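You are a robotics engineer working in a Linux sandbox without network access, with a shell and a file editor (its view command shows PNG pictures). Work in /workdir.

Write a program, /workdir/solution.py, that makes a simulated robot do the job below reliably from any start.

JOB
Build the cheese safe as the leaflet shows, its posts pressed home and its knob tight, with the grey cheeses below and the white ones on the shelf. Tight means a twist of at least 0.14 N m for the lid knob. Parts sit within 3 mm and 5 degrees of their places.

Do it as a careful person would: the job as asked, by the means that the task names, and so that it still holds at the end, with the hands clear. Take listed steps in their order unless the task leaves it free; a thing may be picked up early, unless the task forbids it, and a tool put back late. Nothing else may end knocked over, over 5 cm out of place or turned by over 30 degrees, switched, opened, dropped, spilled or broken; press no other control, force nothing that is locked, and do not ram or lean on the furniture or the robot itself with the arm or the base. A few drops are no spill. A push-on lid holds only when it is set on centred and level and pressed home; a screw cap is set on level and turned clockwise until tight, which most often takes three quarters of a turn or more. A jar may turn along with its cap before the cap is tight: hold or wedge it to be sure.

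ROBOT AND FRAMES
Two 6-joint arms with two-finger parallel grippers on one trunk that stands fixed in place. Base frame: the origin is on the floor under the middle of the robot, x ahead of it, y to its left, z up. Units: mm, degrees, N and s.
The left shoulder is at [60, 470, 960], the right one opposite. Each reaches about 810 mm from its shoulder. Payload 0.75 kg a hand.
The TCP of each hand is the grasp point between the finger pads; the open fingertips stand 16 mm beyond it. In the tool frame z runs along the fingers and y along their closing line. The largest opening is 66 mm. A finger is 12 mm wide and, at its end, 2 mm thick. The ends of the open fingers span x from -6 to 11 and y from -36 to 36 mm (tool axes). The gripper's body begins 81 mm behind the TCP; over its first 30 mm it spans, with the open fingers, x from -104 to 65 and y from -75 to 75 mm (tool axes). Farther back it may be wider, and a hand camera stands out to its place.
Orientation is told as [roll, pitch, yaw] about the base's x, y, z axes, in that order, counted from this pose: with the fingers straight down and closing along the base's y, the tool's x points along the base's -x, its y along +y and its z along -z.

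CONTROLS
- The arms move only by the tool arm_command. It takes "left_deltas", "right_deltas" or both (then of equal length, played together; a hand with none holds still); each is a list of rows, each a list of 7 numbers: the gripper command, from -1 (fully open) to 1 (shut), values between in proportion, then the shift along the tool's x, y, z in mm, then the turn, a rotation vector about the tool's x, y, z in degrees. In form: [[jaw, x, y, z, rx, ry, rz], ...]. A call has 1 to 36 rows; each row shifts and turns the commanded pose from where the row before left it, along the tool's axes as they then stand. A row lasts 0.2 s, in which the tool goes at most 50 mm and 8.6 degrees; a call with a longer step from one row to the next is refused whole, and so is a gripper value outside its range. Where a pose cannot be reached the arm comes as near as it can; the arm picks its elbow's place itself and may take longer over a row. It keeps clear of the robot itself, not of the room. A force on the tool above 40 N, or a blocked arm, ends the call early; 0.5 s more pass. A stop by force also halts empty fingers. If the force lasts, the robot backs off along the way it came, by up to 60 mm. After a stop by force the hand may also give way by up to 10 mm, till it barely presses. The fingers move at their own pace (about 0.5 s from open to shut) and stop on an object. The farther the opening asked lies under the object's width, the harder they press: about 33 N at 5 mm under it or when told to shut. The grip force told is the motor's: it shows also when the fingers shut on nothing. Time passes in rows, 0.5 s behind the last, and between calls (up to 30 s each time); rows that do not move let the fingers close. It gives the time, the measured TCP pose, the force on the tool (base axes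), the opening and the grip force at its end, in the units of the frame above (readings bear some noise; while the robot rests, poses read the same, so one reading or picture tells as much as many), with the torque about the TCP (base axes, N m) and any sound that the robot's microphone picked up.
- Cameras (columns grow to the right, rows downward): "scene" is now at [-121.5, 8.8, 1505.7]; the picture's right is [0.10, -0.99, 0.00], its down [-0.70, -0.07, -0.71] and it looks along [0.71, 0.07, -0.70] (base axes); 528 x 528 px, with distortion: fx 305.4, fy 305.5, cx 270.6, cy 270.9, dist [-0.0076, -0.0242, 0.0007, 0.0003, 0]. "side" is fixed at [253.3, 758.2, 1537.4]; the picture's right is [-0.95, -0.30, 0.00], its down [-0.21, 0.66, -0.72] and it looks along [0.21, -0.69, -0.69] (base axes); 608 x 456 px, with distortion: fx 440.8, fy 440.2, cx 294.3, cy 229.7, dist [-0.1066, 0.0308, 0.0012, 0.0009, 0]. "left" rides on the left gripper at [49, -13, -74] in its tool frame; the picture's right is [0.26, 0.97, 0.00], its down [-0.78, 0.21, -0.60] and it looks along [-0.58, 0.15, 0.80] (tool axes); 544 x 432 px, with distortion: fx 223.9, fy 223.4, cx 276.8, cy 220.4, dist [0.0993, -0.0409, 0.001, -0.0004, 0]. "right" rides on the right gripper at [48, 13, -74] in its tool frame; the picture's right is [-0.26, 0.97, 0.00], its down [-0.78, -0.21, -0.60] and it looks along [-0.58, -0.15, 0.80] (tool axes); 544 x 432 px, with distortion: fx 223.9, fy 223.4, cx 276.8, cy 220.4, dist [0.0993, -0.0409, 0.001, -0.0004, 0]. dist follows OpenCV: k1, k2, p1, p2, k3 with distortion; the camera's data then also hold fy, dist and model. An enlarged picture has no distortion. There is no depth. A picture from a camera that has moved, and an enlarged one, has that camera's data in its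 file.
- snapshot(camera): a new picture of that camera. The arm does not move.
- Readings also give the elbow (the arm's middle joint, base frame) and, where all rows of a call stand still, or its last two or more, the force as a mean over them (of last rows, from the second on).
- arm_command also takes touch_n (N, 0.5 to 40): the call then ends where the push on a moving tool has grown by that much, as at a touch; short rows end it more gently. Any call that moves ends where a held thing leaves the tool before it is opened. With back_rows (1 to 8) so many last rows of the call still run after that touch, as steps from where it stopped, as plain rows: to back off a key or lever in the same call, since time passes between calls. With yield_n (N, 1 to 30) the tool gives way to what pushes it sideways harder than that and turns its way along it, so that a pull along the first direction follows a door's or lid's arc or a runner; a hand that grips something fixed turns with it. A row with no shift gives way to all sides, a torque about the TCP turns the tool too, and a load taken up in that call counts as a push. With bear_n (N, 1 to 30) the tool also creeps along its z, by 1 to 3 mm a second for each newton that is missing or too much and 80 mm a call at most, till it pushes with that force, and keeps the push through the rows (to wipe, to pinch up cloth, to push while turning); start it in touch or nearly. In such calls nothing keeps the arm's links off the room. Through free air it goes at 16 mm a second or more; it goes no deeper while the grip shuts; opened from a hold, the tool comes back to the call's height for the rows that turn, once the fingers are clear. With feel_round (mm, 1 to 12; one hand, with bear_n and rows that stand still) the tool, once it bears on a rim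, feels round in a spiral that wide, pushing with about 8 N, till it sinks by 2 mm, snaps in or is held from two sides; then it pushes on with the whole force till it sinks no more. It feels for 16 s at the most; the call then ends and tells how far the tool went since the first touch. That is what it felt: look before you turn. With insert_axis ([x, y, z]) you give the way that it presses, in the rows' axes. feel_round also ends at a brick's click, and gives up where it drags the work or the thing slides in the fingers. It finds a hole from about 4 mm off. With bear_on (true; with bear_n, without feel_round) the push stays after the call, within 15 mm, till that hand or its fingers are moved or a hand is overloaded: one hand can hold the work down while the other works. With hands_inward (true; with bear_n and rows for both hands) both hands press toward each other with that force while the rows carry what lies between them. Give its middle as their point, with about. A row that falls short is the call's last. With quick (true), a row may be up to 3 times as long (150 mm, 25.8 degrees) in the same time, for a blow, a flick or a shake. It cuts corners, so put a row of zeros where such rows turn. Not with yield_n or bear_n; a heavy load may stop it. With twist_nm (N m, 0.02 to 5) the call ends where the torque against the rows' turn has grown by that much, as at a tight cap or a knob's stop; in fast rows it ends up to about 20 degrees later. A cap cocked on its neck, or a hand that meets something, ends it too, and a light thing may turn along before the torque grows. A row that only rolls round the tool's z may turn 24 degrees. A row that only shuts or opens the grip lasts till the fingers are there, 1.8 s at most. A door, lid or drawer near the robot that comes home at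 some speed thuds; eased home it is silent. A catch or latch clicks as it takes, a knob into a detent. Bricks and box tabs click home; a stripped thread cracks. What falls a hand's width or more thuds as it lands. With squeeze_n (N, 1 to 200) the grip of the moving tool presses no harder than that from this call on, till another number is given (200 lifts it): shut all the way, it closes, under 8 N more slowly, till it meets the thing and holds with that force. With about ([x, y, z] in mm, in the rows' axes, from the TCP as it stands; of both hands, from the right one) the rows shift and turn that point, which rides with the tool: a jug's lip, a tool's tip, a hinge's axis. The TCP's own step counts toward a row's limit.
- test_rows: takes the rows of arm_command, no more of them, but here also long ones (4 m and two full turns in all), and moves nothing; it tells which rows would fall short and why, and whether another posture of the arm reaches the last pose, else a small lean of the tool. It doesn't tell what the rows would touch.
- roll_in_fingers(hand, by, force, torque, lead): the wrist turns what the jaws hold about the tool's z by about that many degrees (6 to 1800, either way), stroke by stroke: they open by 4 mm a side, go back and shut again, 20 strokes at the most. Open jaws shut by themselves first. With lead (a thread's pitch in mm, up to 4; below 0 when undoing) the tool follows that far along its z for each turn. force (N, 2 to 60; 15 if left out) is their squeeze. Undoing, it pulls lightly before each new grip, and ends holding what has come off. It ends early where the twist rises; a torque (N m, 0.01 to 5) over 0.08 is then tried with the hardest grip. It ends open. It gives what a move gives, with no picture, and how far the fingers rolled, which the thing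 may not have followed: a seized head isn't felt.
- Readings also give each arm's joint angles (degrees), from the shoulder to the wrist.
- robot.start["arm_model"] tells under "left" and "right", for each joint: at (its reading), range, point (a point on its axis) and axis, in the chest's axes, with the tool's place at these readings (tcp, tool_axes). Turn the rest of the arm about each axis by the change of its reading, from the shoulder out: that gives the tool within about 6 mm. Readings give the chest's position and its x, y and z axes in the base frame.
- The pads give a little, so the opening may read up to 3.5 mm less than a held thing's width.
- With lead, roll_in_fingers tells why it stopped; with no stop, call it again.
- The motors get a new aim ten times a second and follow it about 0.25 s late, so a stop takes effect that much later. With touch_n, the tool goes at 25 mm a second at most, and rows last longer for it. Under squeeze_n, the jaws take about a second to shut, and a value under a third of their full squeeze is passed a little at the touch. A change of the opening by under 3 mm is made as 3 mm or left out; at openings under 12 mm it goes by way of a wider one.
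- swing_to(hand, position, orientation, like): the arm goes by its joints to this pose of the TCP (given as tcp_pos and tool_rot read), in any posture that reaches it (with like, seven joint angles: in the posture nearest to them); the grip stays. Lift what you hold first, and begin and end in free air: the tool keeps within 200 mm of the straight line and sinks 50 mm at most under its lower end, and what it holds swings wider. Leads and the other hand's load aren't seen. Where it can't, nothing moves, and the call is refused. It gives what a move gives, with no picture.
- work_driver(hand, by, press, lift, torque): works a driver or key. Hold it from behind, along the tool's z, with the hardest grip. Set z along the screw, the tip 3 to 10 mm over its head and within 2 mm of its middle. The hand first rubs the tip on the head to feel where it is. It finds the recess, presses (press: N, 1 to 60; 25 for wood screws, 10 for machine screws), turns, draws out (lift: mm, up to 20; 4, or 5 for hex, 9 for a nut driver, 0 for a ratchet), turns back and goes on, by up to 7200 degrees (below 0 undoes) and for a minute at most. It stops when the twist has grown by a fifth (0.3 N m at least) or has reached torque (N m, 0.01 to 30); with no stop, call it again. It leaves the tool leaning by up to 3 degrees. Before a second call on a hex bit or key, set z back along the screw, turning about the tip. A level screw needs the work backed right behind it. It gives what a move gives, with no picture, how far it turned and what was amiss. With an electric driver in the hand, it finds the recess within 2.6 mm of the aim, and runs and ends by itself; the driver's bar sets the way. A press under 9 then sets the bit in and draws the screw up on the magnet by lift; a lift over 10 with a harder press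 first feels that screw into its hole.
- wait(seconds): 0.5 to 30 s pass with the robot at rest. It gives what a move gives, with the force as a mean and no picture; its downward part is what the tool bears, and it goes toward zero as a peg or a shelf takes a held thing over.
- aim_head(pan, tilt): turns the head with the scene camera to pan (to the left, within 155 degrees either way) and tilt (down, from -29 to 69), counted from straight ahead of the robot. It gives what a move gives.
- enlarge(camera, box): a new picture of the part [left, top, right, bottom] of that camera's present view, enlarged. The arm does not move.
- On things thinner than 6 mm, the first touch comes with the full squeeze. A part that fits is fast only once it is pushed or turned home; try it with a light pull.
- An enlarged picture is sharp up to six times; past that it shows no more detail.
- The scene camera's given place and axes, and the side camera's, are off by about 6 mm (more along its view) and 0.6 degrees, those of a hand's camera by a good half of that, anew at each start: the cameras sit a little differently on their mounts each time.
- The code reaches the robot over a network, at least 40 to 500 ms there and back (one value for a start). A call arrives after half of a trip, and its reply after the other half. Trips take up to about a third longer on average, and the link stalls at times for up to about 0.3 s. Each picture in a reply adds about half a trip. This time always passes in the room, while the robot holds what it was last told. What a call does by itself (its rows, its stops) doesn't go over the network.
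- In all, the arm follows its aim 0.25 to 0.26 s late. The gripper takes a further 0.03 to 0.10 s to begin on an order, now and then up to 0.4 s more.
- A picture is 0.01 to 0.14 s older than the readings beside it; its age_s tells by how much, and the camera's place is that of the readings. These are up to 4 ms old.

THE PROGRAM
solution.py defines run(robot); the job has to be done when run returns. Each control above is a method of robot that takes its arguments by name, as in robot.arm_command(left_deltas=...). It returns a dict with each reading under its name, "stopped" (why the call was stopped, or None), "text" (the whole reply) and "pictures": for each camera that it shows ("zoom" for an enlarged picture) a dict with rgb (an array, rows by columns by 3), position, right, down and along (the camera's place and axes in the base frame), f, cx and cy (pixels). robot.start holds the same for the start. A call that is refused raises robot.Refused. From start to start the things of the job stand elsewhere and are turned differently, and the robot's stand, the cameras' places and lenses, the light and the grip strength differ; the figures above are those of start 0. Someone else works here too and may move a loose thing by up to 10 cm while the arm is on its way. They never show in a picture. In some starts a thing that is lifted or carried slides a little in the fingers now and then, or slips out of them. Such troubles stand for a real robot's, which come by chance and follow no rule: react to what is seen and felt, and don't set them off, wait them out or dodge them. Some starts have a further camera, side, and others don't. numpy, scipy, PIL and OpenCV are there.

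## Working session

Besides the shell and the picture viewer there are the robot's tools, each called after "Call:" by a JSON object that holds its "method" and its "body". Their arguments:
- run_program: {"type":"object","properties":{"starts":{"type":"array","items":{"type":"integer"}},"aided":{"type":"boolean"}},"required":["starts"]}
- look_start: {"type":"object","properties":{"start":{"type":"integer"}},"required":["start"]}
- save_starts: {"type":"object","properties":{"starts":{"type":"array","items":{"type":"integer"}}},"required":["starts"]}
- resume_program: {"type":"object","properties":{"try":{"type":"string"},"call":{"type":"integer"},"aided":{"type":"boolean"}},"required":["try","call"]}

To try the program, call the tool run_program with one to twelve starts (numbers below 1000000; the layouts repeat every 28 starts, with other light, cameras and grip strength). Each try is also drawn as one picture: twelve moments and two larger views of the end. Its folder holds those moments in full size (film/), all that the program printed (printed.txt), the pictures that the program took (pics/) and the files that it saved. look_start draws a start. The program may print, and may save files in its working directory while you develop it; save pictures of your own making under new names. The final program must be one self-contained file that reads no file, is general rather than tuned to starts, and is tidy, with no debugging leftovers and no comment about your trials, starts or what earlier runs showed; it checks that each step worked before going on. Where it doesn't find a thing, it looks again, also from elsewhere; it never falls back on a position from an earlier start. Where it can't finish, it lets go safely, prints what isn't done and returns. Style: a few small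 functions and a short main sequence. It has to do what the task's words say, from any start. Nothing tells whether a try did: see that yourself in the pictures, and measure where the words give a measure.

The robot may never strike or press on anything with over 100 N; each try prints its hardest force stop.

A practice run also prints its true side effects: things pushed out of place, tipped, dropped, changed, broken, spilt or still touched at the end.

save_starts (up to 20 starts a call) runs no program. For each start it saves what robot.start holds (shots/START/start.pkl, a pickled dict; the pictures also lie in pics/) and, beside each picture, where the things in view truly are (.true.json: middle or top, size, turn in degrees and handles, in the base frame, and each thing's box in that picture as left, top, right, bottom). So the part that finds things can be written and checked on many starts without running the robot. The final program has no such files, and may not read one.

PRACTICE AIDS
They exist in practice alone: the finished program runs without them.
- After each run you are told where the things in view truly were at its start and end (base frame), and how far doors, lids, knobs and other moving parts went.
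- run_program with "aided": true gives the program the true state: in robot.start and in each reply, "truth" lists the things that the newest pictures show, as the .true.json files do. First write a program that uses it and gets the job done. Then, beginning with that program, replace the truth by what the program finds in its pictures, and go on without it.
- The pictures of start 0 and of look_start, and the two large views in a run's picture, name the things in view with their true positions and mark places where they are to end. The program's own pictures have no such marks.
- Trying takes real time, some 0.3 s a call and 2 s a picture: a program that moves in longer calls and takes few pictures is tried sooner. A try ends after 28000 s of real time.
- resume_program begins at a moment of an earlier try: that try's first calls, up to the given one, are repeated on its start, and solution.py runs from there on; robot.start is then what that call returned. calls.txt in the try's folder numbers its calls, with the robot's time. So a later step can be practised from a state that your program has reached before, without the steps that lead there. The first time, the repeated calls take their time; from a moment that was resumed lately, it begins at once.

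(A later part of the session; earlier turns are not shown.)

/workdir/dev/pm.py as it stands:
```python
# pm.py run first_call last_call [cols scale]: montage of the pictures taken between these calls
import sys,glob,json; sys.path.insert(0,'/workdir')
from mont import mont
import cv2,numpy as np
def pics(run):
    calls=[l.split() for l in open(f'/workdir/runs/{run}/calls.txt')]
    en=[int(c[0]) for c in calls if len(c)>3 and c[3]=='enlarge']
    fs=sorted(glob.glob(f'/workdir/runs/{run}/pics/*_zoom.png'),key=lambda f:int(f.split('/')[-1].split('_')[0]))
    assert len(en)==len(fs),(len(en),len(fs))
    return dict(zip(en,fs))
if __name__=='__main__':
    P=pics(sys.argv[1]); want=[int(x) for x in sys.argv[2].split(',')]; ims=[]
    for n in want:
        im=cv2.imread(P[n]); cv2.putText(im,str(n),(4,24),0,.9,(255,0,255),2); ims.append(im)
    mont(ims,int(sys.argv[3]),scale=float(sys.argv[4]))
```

View /tmp/m.png

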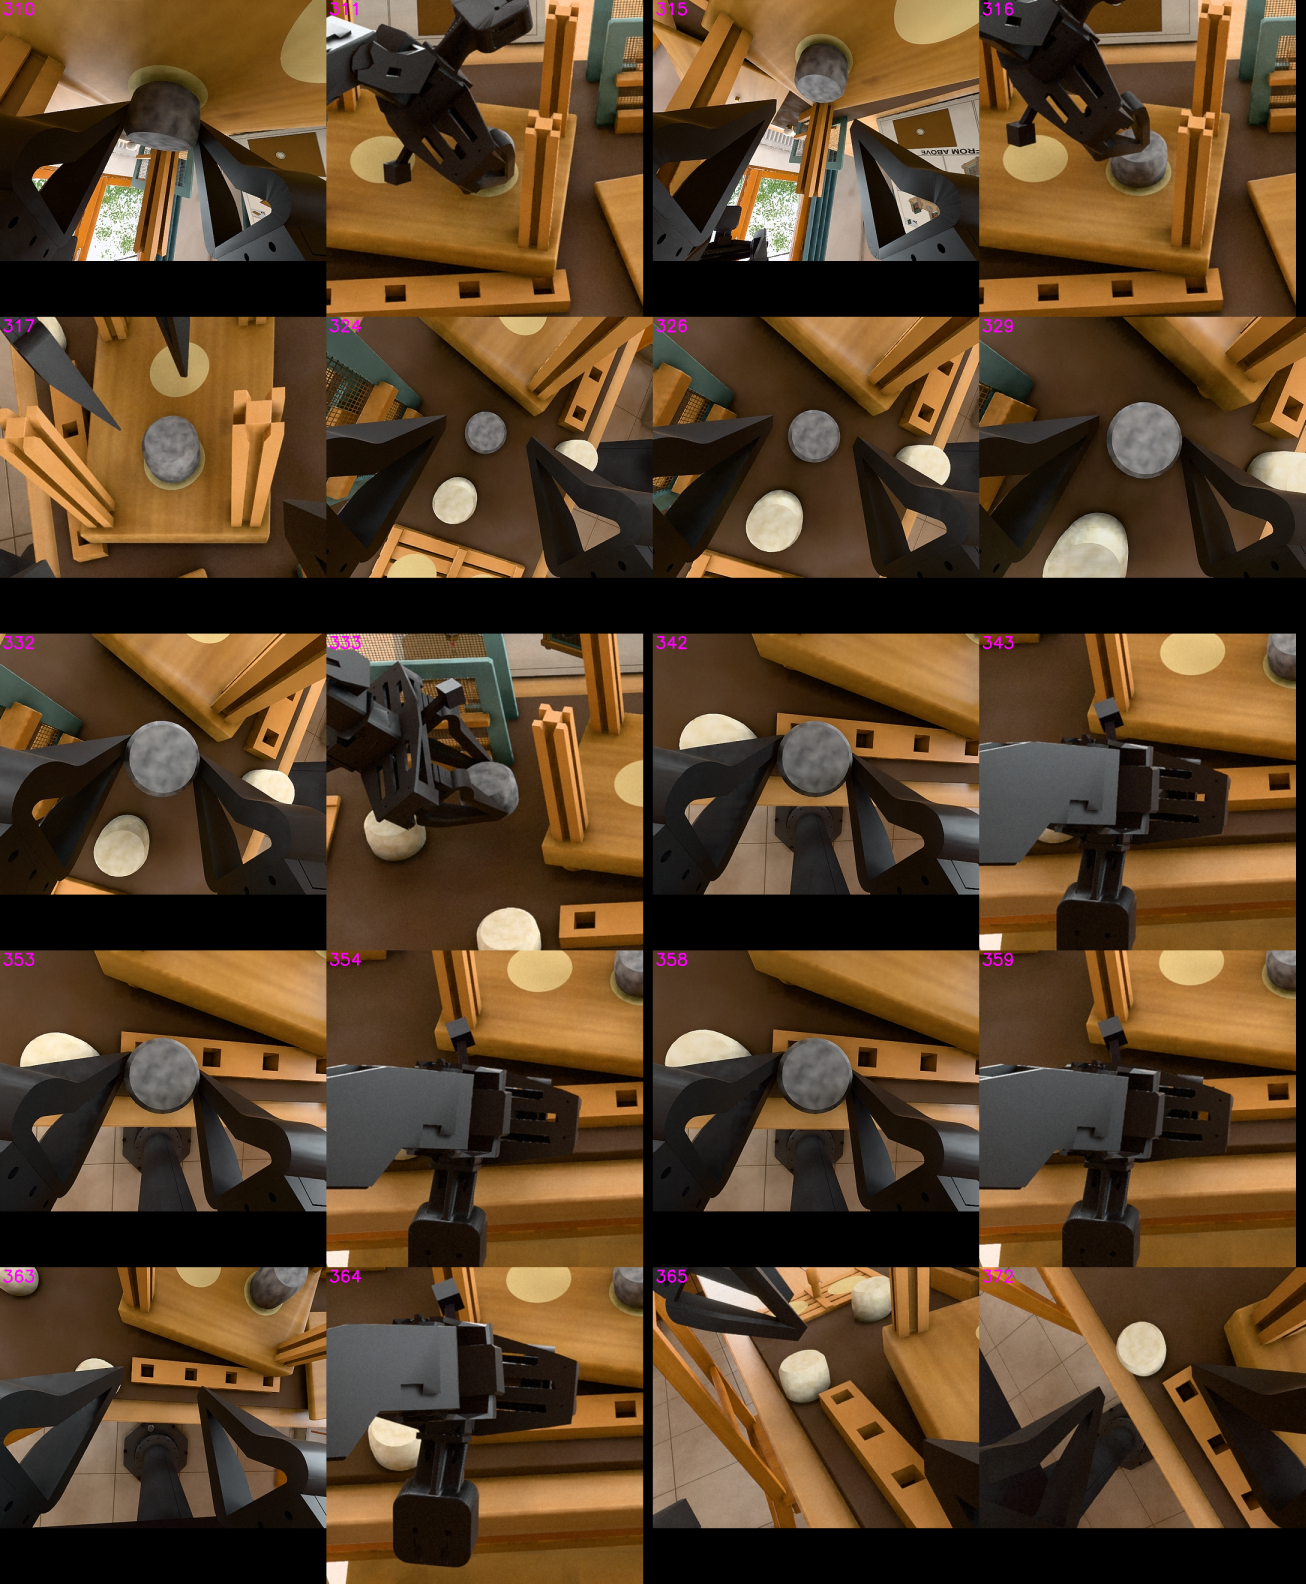

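```bash
cd /workdir && cat src/70_kinds.py
```

```text
# ---------------------------------------------------------------- how each part is handled

HOVER, RAIL, THREAD, TIGHT = 14, HIGH - 9, 3, .14
LID_SEAT, LID_PLAY, LID_ROOM = (1.3, 1.3, .4, .15, .15, 1), (1, 1, 0, 0, 0, .6), 3.3
SHELF_BIAS = .6  # seen from the near side, the shelf seems that much farther away than it is
SKEWS = [sign * np.array([0, lean, yaw]) for lean, yaw in ((0, 0), (0, 3), (0, 5), (2, 6), (4, 6), (7, 6.5))
         for sign in (1, -1)][1:]


class Kind:
    """How a part is handled. Grips are (tool pose on the part, cost); turns are its symmetries.

    It comes free of its holder after a lift by out, and meets the rim of its place at the height rim. Where the
    reach demands it, it may be taken with skewed jaws, or be left to slide the last of the way down its grooves.
    A loose part is not centred by its seat. A part that does not end so near its place is set anew.
    """

    def __init__(self, grips, turns, width, opening, out, rim, play,
                 squeeze=200, guide=0, skews=SKEWS[:1], slides=(0,), loose=False, near=2):
        self.grips, self.turns, self.loose, self.near = sorted(grips, key=lambda grip: grip[1]), turns, loose, near
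        self.width, self.opening, self.out, self.rim, self.squeeze = width, opening, out, rim, squeeze
        self.play, self.guide, self.skews, self.slides, self.release = np.array(play), guide, skews, slides, width + 10


def leaning(points, headings, tilts, rolls=(180, 0), depth=4):
    """Grips from these points, headings and tilts; those with the camera on top see more and are preferred."""
    return [(grip_at(point, heading, tilt, roll, depth), cost + (roll == 0))
            for (point, cost), heading, tilt, roll in product(points, headings, tilts, rolls)]


def rail_grips(places, headings):
    """Grips on a panel's top rail. Held far off its middle, a panel swings in the fingers."""
    points = [((0, y, RAIL), (y / 25) ** 2) for y in places]
    return leaning(points, headings, (0, 20, 30, 40, 50, 55, 60, 65, 70, 80), depth=7)


def shelf_grips(headings, cost):
    """Grips on the shelf's handle. With the jaws across its length, the shelf tips in them where an end catches."""
    return leaning([((0, 0, 32), cost)], headings, range(20, 71, 10), depth=6)


QUARTERS, ANY_TURN, IN_GROOVES = range(0, 360, 90), range(0, 360, 10), (.5, .7, 4, .5, .3, .3)
POST_FOOT = Kind(leaning([((0, 0, z), z / 30) for z in (25, 45, 65)], QUARTERS, range(30, 81, 10)),
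                 [0], 24, 44, 0, 0, STANDING)
ROUND = Kind(leaning([((0, 0, 19), 0)], [0], range(12, 70, 8), depth=3)
             + leaning([((0, 0, 18), 2)], [0], range(12, 70, 8), depth=7),
             ANY_TURN, 49, 64, 40, 0, STANDING * 2, squeeze=4.5, loose=True, near=1.6)
KINDS = {
    'post': Kind(leaning([((0, 0, z), z / 200) for z in (60, 85, 110)], [0], range(30, 81, 10), [180]),
                 QUARTERS, 24, 44, 28, TENON, (.2, .2, 1, .2, .2, .5)),
    'grey cheese': ROUND, 'white cheese': ROUND,
    'end panel': Kind(rail_grips(range(-40, 41, 20), (90, -90)), [0], 6, 24, 32, POST_HIGH, IN_GROOVES,
                      guide=10, slides=(0, 10, 20)),
    'long panel': Kind(rail_grips(range(-75, 76, 15), [90]), (0, 180), 6, 30, 32, POST_HIGH, IN_GROOVES,
                       guide=10, skews=SKEWS, slides=(0, 10, 20, 30)),
    'shelf': Kind(shelf_grips(range(50, 131, 10), 0) + shelf_grips(range(-40, 41, 10), 6),
                  (0, 180), 18, 36, 25, POST_HIGH - LEDGE_HIGH, (1.5, 1.5, 2, 1, 1, 1), loose=True, near=2.2),
    'lid': Kind(leaning([((0, 0, 24), 0)], range(0, 180, 10), range(20, 61, 8), depth=11),
                (0, 180), 8, 26, 25, LID_UNDER, (2, 2, 2, 1, 1, 1)),
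    'knob': Kind(leaning([((0, 0, 25), 0)], [0], range(20, 61, 8)),
                 ANY_TURN, 34, 52, 30, STUD - THREAD, (1, 1, 2, 1, 1, 0), squeeze=22)}


class Plan:
    """Which arm takes a thing by which grip, and which of the equal poses of its place it goes to."""

    def __init__(self, bench, thing, place, kind=None, arms=None, most=np.inf):
        kind = self.kind = kind or KINDS[thing.name]
        self.thing, self.origin = thing, Body(thing.name, thing.shape, thing.local, thing.parent)
        self.cost, self.arm, self.final, self.rim, self.troubles = most, None, True, kind.rim, 0
        rooms = bench.room(thing, extra=[place]), bench.room()
        for (grip, cost), arm in product(kind.grips, arms or bench.arms):
            cost += 5 * sum(grip is other for other in bench.shunned)
            more, last, end, way_out = self.ending(arm, rooms[0], place, grip, kind.slides, self.cost - cost)
            starts = [(pose(grip[:3, 3], skew) @ pose(turn=grip[:3, :3]), kind.out, skew @ skew / 25) for skew in kind.skews]
            rest, first, start, way_in = self.station(arm, rooms[1], thing, starts, kind.opening, self.cost - cost - more)
            if cost + more + rest < self.cost:
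                self.cost, self.arm, self.chosen, self.entry, self.exit = cost + more + rest, arm, grip, way_in, way_out
                self.grip, self.pick, self.slide = spin(first) @ grip, spin(first) @ start, end[2, 3] - grip[2, 3]
                self.held, self.picks = self.grip, [spin(first) @ pick for pick, *_ in starts]
                self.place = Body(place.name, place.shape, place.local @ spin(last - first), place.parent)

    def station(self, arm, room, body, choices, opening, most):
        """The cheapest of these tool poses on the body, in any of its turns, and the free way to it."""
        best = np.inf, None, None, None
        for (grip, rise, extra), turn in product(choices, self.kind.turns if most > 0 else ()):
            tool = body.pose @ spin(turn) @ grip
            cost, free = station_cost(arm, room, tool, opening, rise, min(best[0], most) - extra)
            if cost + extra < best[0]:
                best = cost + extra, turn, grip, inverse(tool) @ free
        return best

    def ending(self, arm, room, place, grip, slides, most):
        ends = [(lifted(grip, slide), self.rim + HOVER - slide, slide / 8) for slide in slides]
        return self.station(arm, room, place, ends, self.kind.release, most)

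    def ease(self):
        """Skewed jaws make a panel bind in its rack: they are skewed no more than the hand's true place demands."""
        high, slack = lifted(self.thing.pose, self.kind.out), inverse(self.arm.hand.local)
        self.pick = max(self.picks, key=lambda pick: min(self.arm.chain.spare(high @ pick @ slack), 6))

    def slid(self):
        return apart(self.held, inverse(self.thing.local)) > 13

    def adapt(self, bench):
        """Chooses anew how the thing goes to its place, as it now lies in the fingers.

        A panel that no longer gets there goes into the opposite grooves, if they are free, to be gripped afresh.
        """
        grip, place, grooved = inverse(self.thing.local), self.place, self.kind.guide > 0 and self.final
        free = grooved and all(thing.name != place.name for thing in bench.mounted.values())
        for local in [place.local] + [spin(180) @ place.local] * free:
            spot = Body(place.name, place.shape, local, place.parent)
            room, slides = bench.room(self.thing, [spot]), range(0, 61, 10) if grooved else [0]
            _, turn, end, way_out = self.ending(self.arm, room, spot, grip, slides, 80)
            if end is not None:
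                self.held, self.exit, self.slide, place.local = grip, way_out, end[2, 3] - grip[2, 3], local @ spin(turn)
                return
        raise Trouble(f'the {place.name} has slid too far in the fingers')

    def turn_back(self):
        """From now on the thing is bound for where it came from."""
        self.place, self.held, self.exit = self.origin, self.grip, self.entry
        self.final, self.rim, self.slide = False, self.kind.out - 12 if self.kind.rim else 0, 0

    def tool(self, rise=0, aside=(0, 0)):
        """The tool pose that holds the thing so far over its place."""
        return pose((*aside, rise)) @ self.place.pose @ inverse(self.thing.local)

    def height(self):
        return self.thing.at[2] - self.place.at[2]

    def astray(self):
        """How far the thing's corners lie aside from the line over its place."""
        corners = self.thing.shape.bounds * ((0, 0, 1) if self.kind.turns is ANY_TURN else 1)
        return np.linalg.norm((carry(self.thing.pose, corners) - carry(self.place.pose, corners))[:, :2], axis=1).max()

    def outline(self, rise):
        return around(self.thing.shape, lifted(self.place.pose, rise))


def around(shape, T):
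    """Points around a thing at that pose."""
    return carry(T, shape.bounds + 20 * np.sign(shape.bounds - shape.middle))


def choose(bench, things, place):
    """The best plan for one of these things; where the way by a resting place is better, the plan to go there."""
    best = min((Plan(bench, thing, place, most=60) for thing in things), key=lambda plan: plan.cost)
    cost = best.cost - 4
    for thing, spot in product(things, resting_places(bench, place) if cost > 4 else ()):
        first, home = Plan(bench, thing, spot, most=cost), (thing.local, thing.parent)
        thing.local, thing.parent = spot.local, spot.parent
        second = Plan(bench, thing, place, most=cost - first.cost)
        thing.local, thing.parent = home
        if first.arm and second.arm and thing.parent is not spot.parent:
            best, cost, first.final, first.rim = first, first.cost + second.cost, False, 0
    if best.arm is None:
        bench.miss(things[0], 'is out of reach')
    return best


def resting_places(bench, place):
    """Where one hand can leave a thing for the other."""
    if place.name == 'lid':
        return [Body('lid', place.shape, pose((-22, y, POST_HIGH)), bench.base) for y in (-35, 35)]
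    if place.name in ('grey cheese', 'white cheese', 'knob'):
        spots = [Body(place.name, place.shape, pose((-4, y, TENON)), *bench.named('stand')) for y in (0, -60, 60)]
        return [spot for spot in spots if Room([bench.base]).gap(spot.centre[None]) > 31]
    return []
```

```bash
cd /workdir && cat src/65_survey.py src/90_main.py
```

```text
# ---------------------------------------------------------------- finding the things

AREA, CELL = ((320, 760), (-660, 660)), 220
WOOD, TEAL = ((15, 90), (4, 26), (27, 65)), ((20, 78), (-22, -7), (-10, 10))
GREY, WHITE = ((18, 64), (-3, 2), (-9, 8)), ((66, 100), (-6, 4), (-4, 24))
FLAT, FACING = [spin(yaw) for yaw in range(-88, 90, 4)], [spin(yaw) for yaw in range(-24, 25, 4)]


class Looks:
    """A thing's colour, how it may stand or lie, the score that shows it, and how far it may lean."""

    def __init__(self, colour, standing, least, lying=(), lean=(.02, .02)):
        self.colour, self.standing, self.least, self.lying = colour, standing, least, list(lying)
        self.spread = np.array([5, 5, .05, *lean, 4])


def on_its_side(radius, middle, yaws):
    return [spin(yaw) @ pose((0, 0, radius), (0, 90, 0)) @ pose((0, 0, -middle)) for yaw in yaws]


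def lies(T):
    return lean_of(T) > 45


LOOKS = {
    'base': Looks(WOOD, [lifted(T, BASE_HIGH) for T in FLAT], .33),
    'lid': Looks(WOOD, FLAT, .4), 'shelf': Looks(WOOD, FLAT, .33),
    'row of posts': Looks(WOOD, FACING, .25), 'post': Looks(WOOD, [], .25, on_its_side(12, 57, range(0, 360, 6))),
    'long panel': Looks(TEAL, FACING, .22, lean=(.1, 1)), 'end panel': Looks(TEAL, FACING, .18, lean=(.1, 2)),
    'white cheese': Looks(WHITE, [pose()], .22, on_its_side(24.5, 16, range(100, 270, 20))),
    'grey cheese': Looks(GREY, [pose()], .17, on_its_side(24.5, 16, range(100, 270, 20))),
    'knob': Looks(WHITE, [pose()], .22, on_its_side(17, 22, range(0, 360, 20)))}
KIT = ['lid', 'shelf', 'row of posts', *['long panel'] * 2, *['end panel'] * 2, *['white cheese', 'grey cheese'] * 2, 'knob']
TOPS = {'lid': LID_TOP, 'shelf': SHELF_THICK, 'base': 0, 'stand': TENON}


def silhouette(view, bodies):
    mask = np.zeros(view.size[::-1], np.uint8)
    for body in bodies:
        for block in body.shape.shown:
            pixels, p = view.project(carry(body.pose, block.points))
            if p[:, 2].min() > 15:
                cv2.fillConvexPoly(mask, cv2.convexHull(np.int32(pixels + .5)), 1)
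    return mask > 0


def support(marks, tints, reach, shifts=np.zeros((1, 3))):
    """For each shift of the body, how near its marks lie to edges and how well its colour fills its outline.

    A line with the same on both sides, like a joint between boards, is no outline.
    """
    view, body = marks.view, marks.body
    (pixels, normals, _), mask = marks.linear([]), silhouette(view, [body])
    p = np.float32(view.project(carry(body.pose, marks.own))[1])[:, :, None] + np.float32(shifts @ view.pose[:3, :3]).T
    at = view.f * p[:, :2] / np.maximum(p[:, 2:], 1) + np.float32(view.axis[:, None])
    sides = [view.cells(at + np.float32(side * normals[:, :, None])) for side in (-5, 5)]
    like, light = (np.array([tint[cells] for cells in sides]) for tint in tints)
    inside = np.array([mask[tuple(np.int32(pixels + side * normals + .5).T[::-1])] for side in (-5, 5)])
    real = np.abs(like[0] - like[1]) + np.abs(light[0] - light[1]) / 8 + (inside[0] == inside[1])[:, None]
    edges = (view.nearness(reach, normals, at) * np.minimum(real, 1)).sum(0) / (len(p) + 10)
    return edges * (like[inside].sum(0) / (inside.sum() + 4) - .25 * like[~inside].sum(0) / ((~inside).sum() + 4) + .3)


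def guesses(view, shape, tints, stances):
    """Poses in a square around each of these, the likeliest first."""
    shifts, found = box(*[np.arange(2, CELL, 4) - CELL / 2] * 2, [0]), []
    for stance in stances:
        score = support(Marks(view, Body('guess', shape, stance), [], most=90), tints, 3, shifts)
        for _ in range(5):
            best = score.argmax()
            found.append((score[best], pose(shifts[best]) @ stance))
            score[np.linalg.norm(shifts - shifts[best], axis=1) < 15] = -1
    return [T for _, T in sorted(found, key=lambda guess: -guess[0])]


def all_over(stances, z):
    return [pose((x, y, z)) @ T for x, y, T in product(*(range(low + CELL // 2, high, CELL) for low, high in AREA), stances)]


def merit(view, body, known, tints):
    """How well the view shows the body. A lid looks much like the boards of the work top, but for its stud."""
    score = support(Marks(view, body, known), tints, 2)[0]
    if body.name == 'lid':
        pixels, normals, _ = Marks(view, Body('stud', SHAPES['stud'], body.pose), known, gap=2).linear([])
        score += .4 * (view.nearness(2, normals, pixels[:, :, None]).sum() / (len(pixels) + 1) - .2)
    return score


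def try_out(views, body, spread, known):
    """Fits a body that is only guessed, and leaves all else as it is."""
    belief = Belief()
    belief.doubt(body, spread, frame=pose(body.centre))
    return Fit(views, [body], known, belief).search(600).polish()


def check_stance(bench, views, cheese):
    """From afar a cheese on its side looks much like one that stands, so both are tried from near."""
    foot = pose((*cheese.centre[:2], carry(cheese.pose, CHEESE.points)[:, 2].min()))
    known, best = [body for body in bench.bodies() if body is not cheese], (0, cheese.pose)
    for stance in [pose()] + LOOKS[cheese.name].lying:
        body = Body(cheese.name, CHEESE, foot @ stance)
        count, share = try_out(views, body, (6, 6, 1.5, 1, 1, 8), known).count(body)
        if count > 20 and share > (.87 if lies(stance) else .5):
            best = max(best, (share - .13 * lies(stance), body.pose), key=lambda found: found[0])
        if best[0] > .87:
            break
    if lies(best[1]) != lies(cheese.pose):
        cheese.put(best[1], cheese.parent)
        bench.belief.doubt(cheese, (2, 2, 2, 3, 3, 3), keep=0)
        raise Trouble(f'the {cheese.name} lies otherwise than it seemed')


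def resting(guessed, name, room, most=30):
    """The first few distinct ones of the guessed poses at which the thing stands on something, and in nothing."""
    core, found = np.vstack(list(SHAPES[name].skins())), []
    for T in guessed:
        points = carry(T, core)
        foot = points[points[:, 2] < points[:, 2].min() + 3].mean(0) - np.outer((3, 7, 12), (0, 0, 1))
        rests = room.gaps(foot).min() == 0 and (room.gaps(points + (0, 0, 3)).min(0) == 0).mean() < .05
        if (rests or name == 'base') and all(apart(T, other) > 14 for other in found):
            found.append(T)
        if len(found) >= most:
            break
    return found


def find(bench, view, name, stances, spread, hints=()):
    """The best pose for a thing of that name that the view shows besides the known ones, or None.

    At a hinted pose many matching lines will do, as the colour tells little among parts of the same colour.
    """
    shape, looks, known = SHAPES[name], LOOKS[name], bench.bodies()
    alike = [body for body in known if body.name in LOOKS and LOOKS[body.name].colour == looks.colour]
    tints, best = view.tints(looks.colour, silhouette(view, alike)), (looks.least, None)
    guessed = resting(guesses(view, shape, tints, stances), name, Room(known + [bench.table]))
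    for T, hinted in [(T, False) for T in guessed] + [(T, True) for T in hints]:
        body = Body(name, shape, T)
        fit = try_out([view], body, (1.5, 1.5, 4, 1, 1, 1) if hinted else spread, known)
        if fit.shows(body, .5):
            (count, share), score = fit.count(body), merit(view, body, known, tints)
            if hinted and count > 60:
                score = max(score, looks.least + share - .7)
            against = lies(T) + sum(apart(body.pose, missed) < 40 for missed in bench.misses)
            best = max(best, (score - .04 * against, body.pose), key=lambda found: found[0])
    return best[1]


def lookouts(bench):
    """Views of the work top: the head's first, then from each empty hand held high over it."""
    yield bench.panorama()
    for arm in bench.arms:
        for x, y in ((400, 330), (500, 260), (420, 70)) if arm.load is None else ():
            bench.travel(arm, pose(bench.table.at + (x, -y * arm.chain.sign, 290), aim(0, 15, 180)))
            yield arm.view()
        bench.park(arm)


def pin(bench, view, things):
    """Ties the poses of things that were just found to the view that showed them."""
    for thing in things:
        bench.belief.doubt(thing, LOOKS[thing.name].spread * (4, 4, 1, 1, 1, 1), keep=0, frame=pose(thing.centre))
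    bench.belief.learn(Fit([view], things, bench.bodies(), bench.belief).polish((1.3, 1.3)))


def unpack(bench, name, T):
    """Adds the things that were found at that pose, with their holders."""
    local = inverse(bench.table.pose) @ T
    if name == 'row of posts':
        posts = [bench.add('post', local @ pose((0, y, TENON)), bench.table) for y in ROW]
        bench.add('stand', local, bench.table)
        return posts
    if 'panel' in name:
        bench.add('rack', spin(yaw_of(T), local[:3, 3]), bench.table)
    return [bench.add(name, local, bench.table)]


def survey(bench):
    """Finds the base, which tells the work top's height, and then the rest of the kit."""
    wanted, bench.things = list(KIT), []
    for view in lookouts(bench):
        found = []
        for rise in () if bench.things else (0, -50, 50):
            T = find(bench, view, 'base', all_over(LOOKS['base'].standing, WORK_TOP + rise), (12, 12, 12, 0, 0, 4))
            if T is not None:
                bench.table.local = pose((0, 0, T[2, 3] - BASE_HIGH))
                bench.belief.doubt(bench.table, (0, 0, 10, 0, 0, 0), keep=0)
                found = unpack(bench, 'base', T)
                break
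        for name in list(wanted) if bench.things else ():
            T = find(bench, view, name, all_over(LOOKS[name].standing, bench.table.at[2]), LOOKS[name].spread)
            if T is not None:
                found += unpack(bench, name, T)
                wanted.remove(name)
        if found:
            pin(bench, view, found)
        if not wanted:
            return
    raise Trouble('not found: ' + ', '.join(wanted))


def relocate(bench, thing, hints):
    """Finds a thing again: at one of these poses, or wherever else it may stand or lie."""
    looks = LOOKS[thing.name]
    tops = [top for name in TOPS for top in bench.named(name) if thing not in top.line()]
    stances = all_over(looks.standing + looks.lying, bench.table.at[2])
    stances += [pose(top.at + (0, 0, TOPS[top.name])) @ T for top, T in product(tops, looks.standing + looks.lying)]
    for view in lookouts(bench):
        T = find(bench, view, thing.name, stances, looks.spread, hints)
        if T is not None:
            centre = carry(T, [thing.shape.middle])
            under = [top for top in tops
                     if centre[0, 2] > top.at[2] and Room([top]).gap(centre * (1, 1, 0) + (0, 0, top.centre[2])) < 10]
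            thing.put(T, max(under, key=lambda top: top.at[2], default=bench.table))
            return pin(bench, view, [thing])
    raise Trouble(f'the {thing.name} is nowhere to be seen')


# ---------------------------------------------------------------- the job

def get_ready(bench):
    """Takes the hands out of the head's view, finds the kit, and learns where the hands truly are."""
    below = Room([Body('table', SHAPES['table'], pose((0, 0, min(arm.hand.at[2] for arm in bench.arms) - 70)))])
    for arm in bench.arms:
        arm.rest()
        arm.follow(route(arm, below, PARK, least=-1))
    survey(bench)
    for arm in bench.arms:
        bench.calibrate(arm)


def on_shelf(shelf, y):
    """A cheese's place on the shelf: halfway between its disc and where the disc of a well centred shelf would be."""
    ideal = carry(inverse(shelf.local), (SHELF_BIAS, y, LEDGE_HIGH))[:2]
    return pose((*(ideal + (np.sign(ideal[0]) * DISC_Y, 0)) / 2, SHELF_THICK))


def steps(bench):
    """The leaflet's steps in their order: what is done, by which function, and with what."""
    def part(name, local, parent):
        return name, mount, Body(name, SHAPES[name], local, parent)

    yield 'finding the kit', get_ready
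    base, home, (shelf,), (lid,) = bench.base, bench.base.pose, bench.named('shelf'), bench.named('lid')
    yield from (part('post', pose(corner), base) for corner in CORNERS)
    yield 'drawing the base near', draw_near, home
    yield from (part('grey cheese', pose((0, y, 0)), base) for y in (-DISC_Y, DISC_Y))
    yield from (part('end panel', spin(90 * side, (0, POST_Y * side, 0)), base) for side in (1, -1))
    yield part('shelf', spin(90, (SHELF_BIAS, 0, LEDGE_HIGH)), base)
    yield from (part('white cheese', on_shelf(shelf, y), shelf) for y in (-DISC_Y, DISC_Y))
    yield 'drawing the base near', draw_near, home
    yield from (part('long panel', pose((x, 0, 0)), base) for x in (POST_X, -POST_X))
    yield part('lid', pose((0, 0, POST_HIGH - LID_UNDER)), base)
    yield part('knob', pose((0, 0, LID_TOP + THREAD)), lid)
    yield 'tightening the knob', tighten


def clear_hands(bench):
    """Puts back or sets down what is still held, and takes both hands away."""
    for let_go in (put_back, set_down):
        if bench.plan:
            with suppress(Trouble):
                let_go(bench, bench.plan)
    clear_away(bench)


def run(robot):
    bench = Bench(robot)
    for what, step, *details in steps(bench):
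        try:
            persist(bench, step, *details)
        except Trouble as trouble:
            print(f'Not done: {what} and all that follows ({trouble}).')
            break
    clear_hands(bench)
```

```bash
cd /workdir && cat src/60_bench.py; ls src dev
```

```text
# ---------------------------------------------------------------- the bench

PARK, WORK_TOP = np.array([-32, -5, 85, 0, 75, 0.]), 780
TRUNK = Body('trunk', holder_shape((-200, 205), (-500, 500), (0, 835)))
STANDING, WOBBLE = np.array([1, 1, .05, .03, .03, 1.]), np.array([.15, .15, .05, .03, .03, .1])
NUDGES, SLIPS = np.outer((2, 8), STANDING), np.outer((1, 4, 10), (1, .3, 1, .8, 2, .8))
ROLLS = (1.2, 1.2, .5, .1, .1, .1), (3, 3, 4, 12, 12, 12), (8, 8, 5, 12, 12, 12)


class Bench:
    """The arms, the cameras, the things, and what is believed of their poses."""

    def __init__(self, robot):
        self.robot, self.belief, self.watcher, self.plan = robot, Belief(), None, None
        self.things, self.misses, self.shunned, self.lost, self.mounted = [], [], [], {}, {}
        picture = robot.start['pictures']['scene']
        self.head = Body('head', local=picture_pose(picture))
        self.eye = Camera('scene', picture, np.eye(4), self.head)
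        self.belief.doubt(self.eye, (5, 5, 8, .5, .5, .5))
        self.table = Body('table', SHAPES['table'], pose((0, 0, WORK_TOP)))
        self.arms = left, right = [Arm(robot, side, self.belief) for side in ('left', 'right')]
        left.other, right.other = right, left

    @property
    def base(self):
        return self.named('base')[0]

    def named(self, name):
        return [thing for thing in self.things if thing.name == name]

    def add(self, name, local, parent):
        self.things.append(Body(name, SHAPES[name], local, parent))
        return self.things[-1]

    def hand_over(self, thing, parent, spread, local=None):
        """From now on the thing rides on that parent."""
        thing.put(thing.pose if local is None else parent.pose @ local, parent)
        self.belief.doubt(thing, spread, keep=0)

    def room(self, without=None, extra=()):
        return Room([self.table, TRUNK, *extra] + [thing for thing in self.things if thing is not without])

    def view(self, points, most=6):
        return View(self.eye.shoot(self.robot, points, most), self.eye)

    def bodies(self):
        """All that may hide a thing."""
        return [thing for thing in self.things if thing not in self.lost] + [part for arm in self.arms for part in arm.parts]

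    def match(self, views, seen):
        """Fits the bodies to the views, leaving out those that don't fit; returns those that fit well."""
        while True:
            fit = Fit(views, seen, self.bodies(), self.belief).search().polish()
            tried, seen = seen, [body for body in seen if fit.shows(body, .4)]
            if seen and all(body in seen or fit.count(body)[0] < 25 for body in tried):
                self.belief.learn(fit)
                return [body for body in seen if fit.shows(body, .7)]
            fit.undo()
            if not seen:
                return []

    def seek(self, views, thing, arm):
        """Looks for a thing with more and more doubt of its pose, and takes the best fit; tells whether there is one.

        A cheese's outline tells its middle well but hardly its lean, so its turn is left as it was.
        """
        held, cheese, fits = thing is arm.load, thing.shape is CHEESE, []
        known, turn = self.belief.cover, thing.local[:3, :3]
        for level, spread in enumerate(ROLLS if cheese else SLIPS if held else NUDGES):
            self.belief.cover = known.copy()
            self.belief.doubt(thing, spread, frame=arm.pinch if held and not cheese else pose(thing.centre))
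            fit = Fit(views, [thing], self.bodies(), self.belief).search().polish()
            if fit.shows(thing, .45):
                fits.append((fit.count(thing)[1] - .07 * level, level, fit, self.belief.cover))
            fit.undo()
            if fits and fits[-1][0] > .8:
                break
        _, level, fit, self.belief.cover = max(fits, default=(0, 0, None, known))
        if fit:
            self.belief.learn(fit)
        if cheese and level:
            thing.local = pose(carry(thing.local, CHEESE.middle), turn) @ pose(-CHEESE.middle)
            self.belief.doubt(thing, (1.5, 1.5, 1.5, .1, .1, .1), keep=0)
        return fit is not None

    def panorama(self):
        """Three enlarged pictures side by side, which show the whole work top."""
        wide, side = self.eye.size[0], self.eye.size[0] / 3
        top = round(self.eye.project(carry(self.table.pose, [(490, 0, 30)]))[0][0, 1] - side / 2)
        tiles = [self.robot.enlarge(camera='scene', box=[k * side, top, (k + 1) * side, top + side])['pictures']['zoom']
                 for k in (0, 2, 1)]
        whole = {**tiles[2], 'cx': tiles[2]['cx'] + wide, 'rgb': np.tile(tiles[2]['rgb'], (1, 3, 1))}
        for tile in tiles:
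            s = whole['f'] / tile['f']
            warp = np.array([[s, 0, whole['cx'] - s * tile['cx']], [0, s, whole['cy'] - s * tile['cy']]])
            cv2.warpAffine(tile['rgb'], warp, whole['rgb'].shape[1::-1], whole['rgb'], borderMode=cv2.BORDER_TRANSPARENT)
        return View(whole, self.eye)

    def look(self, arm, wanted=(), points=None, loose=None):
        """Corrects the poses of the hand, its load and the things; the head and a watching hand look at the points.

        The load and a loose thing may have moved, so they are fitted after the rest.
        """
        views, found = [arm.view()], []
        if points is not None:
            views += [self.view(points)] + [other.view(points) for other in self.arms if other is self.watcher]
        for view in views:
            found += self.match([view], [thing for thing in self.things if thing not in (arm.load, loose)])
        for thing in wanted:
            if thing.shape is CHEESE and np.linalg.norm(thing.centre - arm.hand.at) > 35:
                check_stance(self, views, thing)
            if thing not in found and not self.seek(views, thing, arm):
                if thing is arm.load:
                    raise Trouble(f'the {thing.name} is not seen in the hand')
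                self.miss(thing)

    def miss(self, thing, why='is not where it was'):
        self.lost[thing] = [thing.pose]
        self.misses.append(thing.pose)
        raise Trouble(f'the {thing.name} {why}')

    def travel(self, arm, tool):
        """Takes the hand to the tool pose. Where the other one is in the way and holds nothing, it is parked first."""
        for mover, goal in ((arm, tool), (arm.other, arm.other.chain.tool(PARK)), (arm, tool)):
            mover.swing(mover.command)
            path = route(mover, self.room(mover.load, mover.other.parts), mover.chain.joints(goal))
            if path is not None:
                self.watcher = None if self.watcher is mover else self.watcher
                mover.follow(path)
                mover.learn_lag(.2)
                if mover is arm:
                    return
            elif not arm.other.jaw:
                break
        raise Trouble('there is no clear way')

    def watch(self, arm, points, tool):
        """Brings the idle hand to where it sees the points from another side than the one that works with this tool pose."""
        other, middle, spots = arm.other, points.mean(0), []
        other.jaw, working = WIDEST, arm.parts + [Body('hand', GRIPPER, T) for T in (tool, backed(tool, 50))]
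        room, busy, sight = self.room(extra=working), Room(working), unit(middle - arm.camera.at)
        for heading, tilt, far in product(range(-120, 121, 15), (45, 55, 65, 75), (170, 220)):
            spot = backed(pose(middle + (0, 0, 35), aim(heading, tilt, 180)), far)
            (q, cost), eye = strain(other.chain, spot), (spot @ other.mount)[:3, 3]
            if cost < 1 and busy.gaps(spot[None, :3, 3]).min() > 80 and room.clearance(other.chain, q, WIDEST) > 35:
                spots.append((cost + 3 * hidden(eye, points, arm.parts).mean() + (unit(middle - eye) @ sight) ** 2, spot))
        for _, spot in sorted(spots, key=lambda spot: spot[0])[:8]:
            if route(other, room, other.chain.joints(spot), least=.9):
                with suppress(Trouble):
                    self.travel(other, spot)
                    self.watcher = other
                    return
                return self.park(other)

    def park(self, *arms):
        for arm in arms:
            if np.abs(arm.joints - PARK).max() > 5:
                self.travel(arm, arm.chain.tool(PARK))

    def calibrate(self, arm):
        """Finds the camera's place on the hand from the fingers, and the joints' offsets from the kit."""
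        middle = self.base.at
        for tilt, heading, opening in ((15, 25, WIDEST), (35, -15, 18)):
            spot = np.array([middle[0] - 110, middle[1] / 2 - 170 * arm.chain.sign, middle[2] + 230])
            arm.jaw = opening
            self.travel(arm, pose(spot, aim(heading * arm.chain.sign, tilt, 180)))
            if opening == WIDEST:
                arm.learn_shift()
            views = [arm.view()]
            self.match(views, arm.fingers)
            if len(self.match(views, self.things)) < 3:
                raise Trouble(f'the {arm.name} hand does not see the kit')
        self.park(arm)

dev:
bp.py
ck.py
cmp.py
debug.py
drift.py
ed.py
ex.py
exp.py
exp_cheese.py
exp_knob.py
feas.py
fin.py
fin2.py
fin3.py
fin4.py
fin5.py
geo.py
gx.py
ident.py
l.py
lg.sh
lint.py
lp.py
moved.py
off.py
picks.py
plans.py
plot.py
pm.py
rel.py
reloc.py
shapefit.py
sim.py
slips.py
stance.py
sum.py
t.py
vis.py
world.py

src:
00_head.py
10_geometry.py
20_shapes.py
30_vision.py
40_arm.py
50_plan.py
60_bench.py
65_survey.py
70_kinds.py
80_skills.py
90_main.py
```

```bash
cd /workdir && python3 dev/pm.py 040_start296 342,344,353,355,358,360,363,365,364 3 0.95; cat src/20_shapes.py
```

```text
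# ---------------------------------------------------------------- the kit and the gripper

POST_HIGH, TENON, HIGH, POST_X, POST_Y, DISC_Y = 130, 16, 128, 65, 95, 45
BASE_HIGH, FOOT, LEDGE_HIGH, SHELF_THICK, LID_UNDER, LID_TOP, STUD = 42, 14, 68.6, 4.6, 8, 16.6, 10
CORNERS = box((POST_X, -POST_X), (POST_Y, -POST_Y), [0])
STAND, ROW = ((-16, 16), (-110, 110), (0, TENON)), (-90, -30, 30, 90)
STUD_BLOCK = lathe((3.5, LID_TOP), (3.5, 26))


def base_shape():
    holes = [corner + 7.3 * np.array([[1, 1, 0], [-1, 1, 0], [-1, -1, 0], [1, -1, 0]]) for corner in CORNERS]
    return Shape(soft=[rounded((-85, 85), (-115, 115), (-25, 0), 3)],
                 drawn=holes + [ring(28, 0, y=y) for y in (-DISC_Y, DISC_Y)],
                 solids=[((-85, 85), (-115, 115), (-BASE_HIGH, 0), 0)])


def post_blocks():
    horn = np.vstack([box((3.5, 12), (3.5, 12), (0, POST_HIGH - 6)), box((6, 12), (6, 12), [POST_HIGH])])
    return [carry(spin(yaw), horn) for yaw in (0, 90, 180, 270)] + [box((-6, 6), (-6, 6), (0, POST_HIGH - .2))]


def post_shape():
    tenon = (-7, 7), (-7, 7), (-TENON, 0)
    return Shape(sharp=post_blocks() + [box(*tenon)], solids=[((-12, 12), (-12, 12), (0, POST_HIGH), 0), (*tenon, 0)])


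def row_shape():
    return Shape(sharp=[block + (0, y, TENON) for block, y in product(post_blocks(), ROW)] + [box(*STAND)],
                 solids=[(*STAND[:2], (0, TENON + POST_HIGH), 0)])


def panel_shape(half, *ledges):
    inner = half - 17
    stile = np.vstack([box((-3, 3), (inner, half - 3), (0, HIGH)), box((-3, 3), (inner, half), (3, HIGH - 3))])
    rails = [box((-3, 3), (-inner, inner), zs) for zs in ((0, 17), (HIGH - 17, HIGH))]
    return Shape(sharp=[stile, stile * (1, -1, 1)] + rails + [box(*ledge) for ledge in ledges],
                 plain=[box((-.3, .3), (-inner, inner), (17, HIGH - 17))],
                 solids=[(*ranges, 0) for ranges in (((-3, 3), (-half, half), (0, HIGH)), *ledges)])


def shelf_shape():
    slats = [box((-90.5, 90.5), (y - 8.2, y + 8.2), (0, 4)) for y in range(-42, 43, 21)]
    battens = [box((x - 6, x + 6), (-50.5, 50.5), (4, 7)) for x in (-84, 0, 84)]
    return Shape(sharp=slats + battens, soft=[lathe((6, 7), (6, 23)), lathe((6, 22), (9, 26), (9, 38), (6, 42))],
                 plain=[lathe((28, 4), (28, SHELF_THICK)) + (x, 0, 0) for x in (-DISC_Y, DISC_Y)],
                 drawn=[ring(28, SHELF_THICK, x=x) for x in (-DISC_Y, DISC_Y)],
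                 solids=[((-90.5, 90.5), (-50.5, 50.5), (0, 6), 0), ((-9, 9), (-9, 9), (0, 42), 9)])


def lid_shape():
    return Shape(soft=[rounded((-85, 85), (-115, 115), (LID_UNDER, LID_TOP), 1.6), STUD_BLOCK],
                 solids=[((-85, 85), (-115, 115), (LID_UNDER, LID_TOP - 3), 0)])


def round_shape(*profiles, drawn=()):
    radius, high = np.vstack(profiles).max(0)
    return Shape(soft=[lathe(*profile) for profile in profiles], drawn=drawn,
                 solids=[((-radius, radius), (-radius, radius), (0, high), radius)])


def holder_shape(*ranges):
    return Shape(plain=[box(*ranges)], solids=[(*ranges, 0)])


CHEESE = round_shape([(20.3, 0), (23, 3), (24.5, 12), (24.5, 20), (23, 29), (20.3, 32)])
SHAPES = {
    'base': base_shape(), 'post': post_shape(), 'row of posts': row_shape(), 'shelf': shelf_shape(), 'lid': lid_shape(),
    'end panel': panel_shape(58, ((-12.5, -3), (-45, 45), (LEDGE_HIGH - 8, LEDGE_HIGH))), 'long panel': panel_shape(88),
    'grey cheese': CHEESE, 'white cheese': CHEESE,
    'knob': round_shape([(10, 0), (10, 11)], [(12.3, 14.3), (17, 19.7), (17, 29.7), (12, 36)]),
    'stud': Shape(soft=[STUD_BLOCK]), 'rack': holder_shape((-11, 11), (-40, 40), (0, 21)), 'stand': holder_shape(*STAND),
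    'table': holder_shape((300, 1200), (-1000, 1000), (-60, 0))}

WIDEST, TIP = 66, 15.7
FINGER = [taper(((-2, 8.1), (0, 1.5), TIP), ((-20.4, 18), (5.25, 23.9), -35)),
          taper(((-20.4, 18), (5.25, 23.9), -35), ((-28, 30), (6, 29), -56)), box((-26, 28), (6, 24), (-81, -56))]
PALM = [box((-28, 28), (-75, 75), (-104, -80)), box((-58, 28), (-21, 21), (-136, -104)),
        taper(((-104, -60), (-31, 31), -96), ((-100, -56), (-31, 31), -132))]
GRIPPER = Shape(plain=PALM + [lathe((36, -220), (36, -136))],
                solids=[((-104, 66), (-35, 35), (-220, -72), 0), ((-30, 30), (-75, 75), (-104, TIP), 0)])
LIMB = Shape(plain=[lathe((40, 0), (40, 300))], solids=[((-40, 40), (-40, 40), (0, 300), 40)])
FINGER_SKIN = np.vstack([skin(block, 10) for block in FINGER])
PALM_SKIN = np.vstack([skin(block, 14) for block in PALM + [box((44, 66), (-23, 23), (-95, -72))]])


def finger_shape(side):
    blocks = [block * (1, side, 1) for block in FINGER]
    return Shape(soft=blocks[:1], plain=blocks[1:])
```

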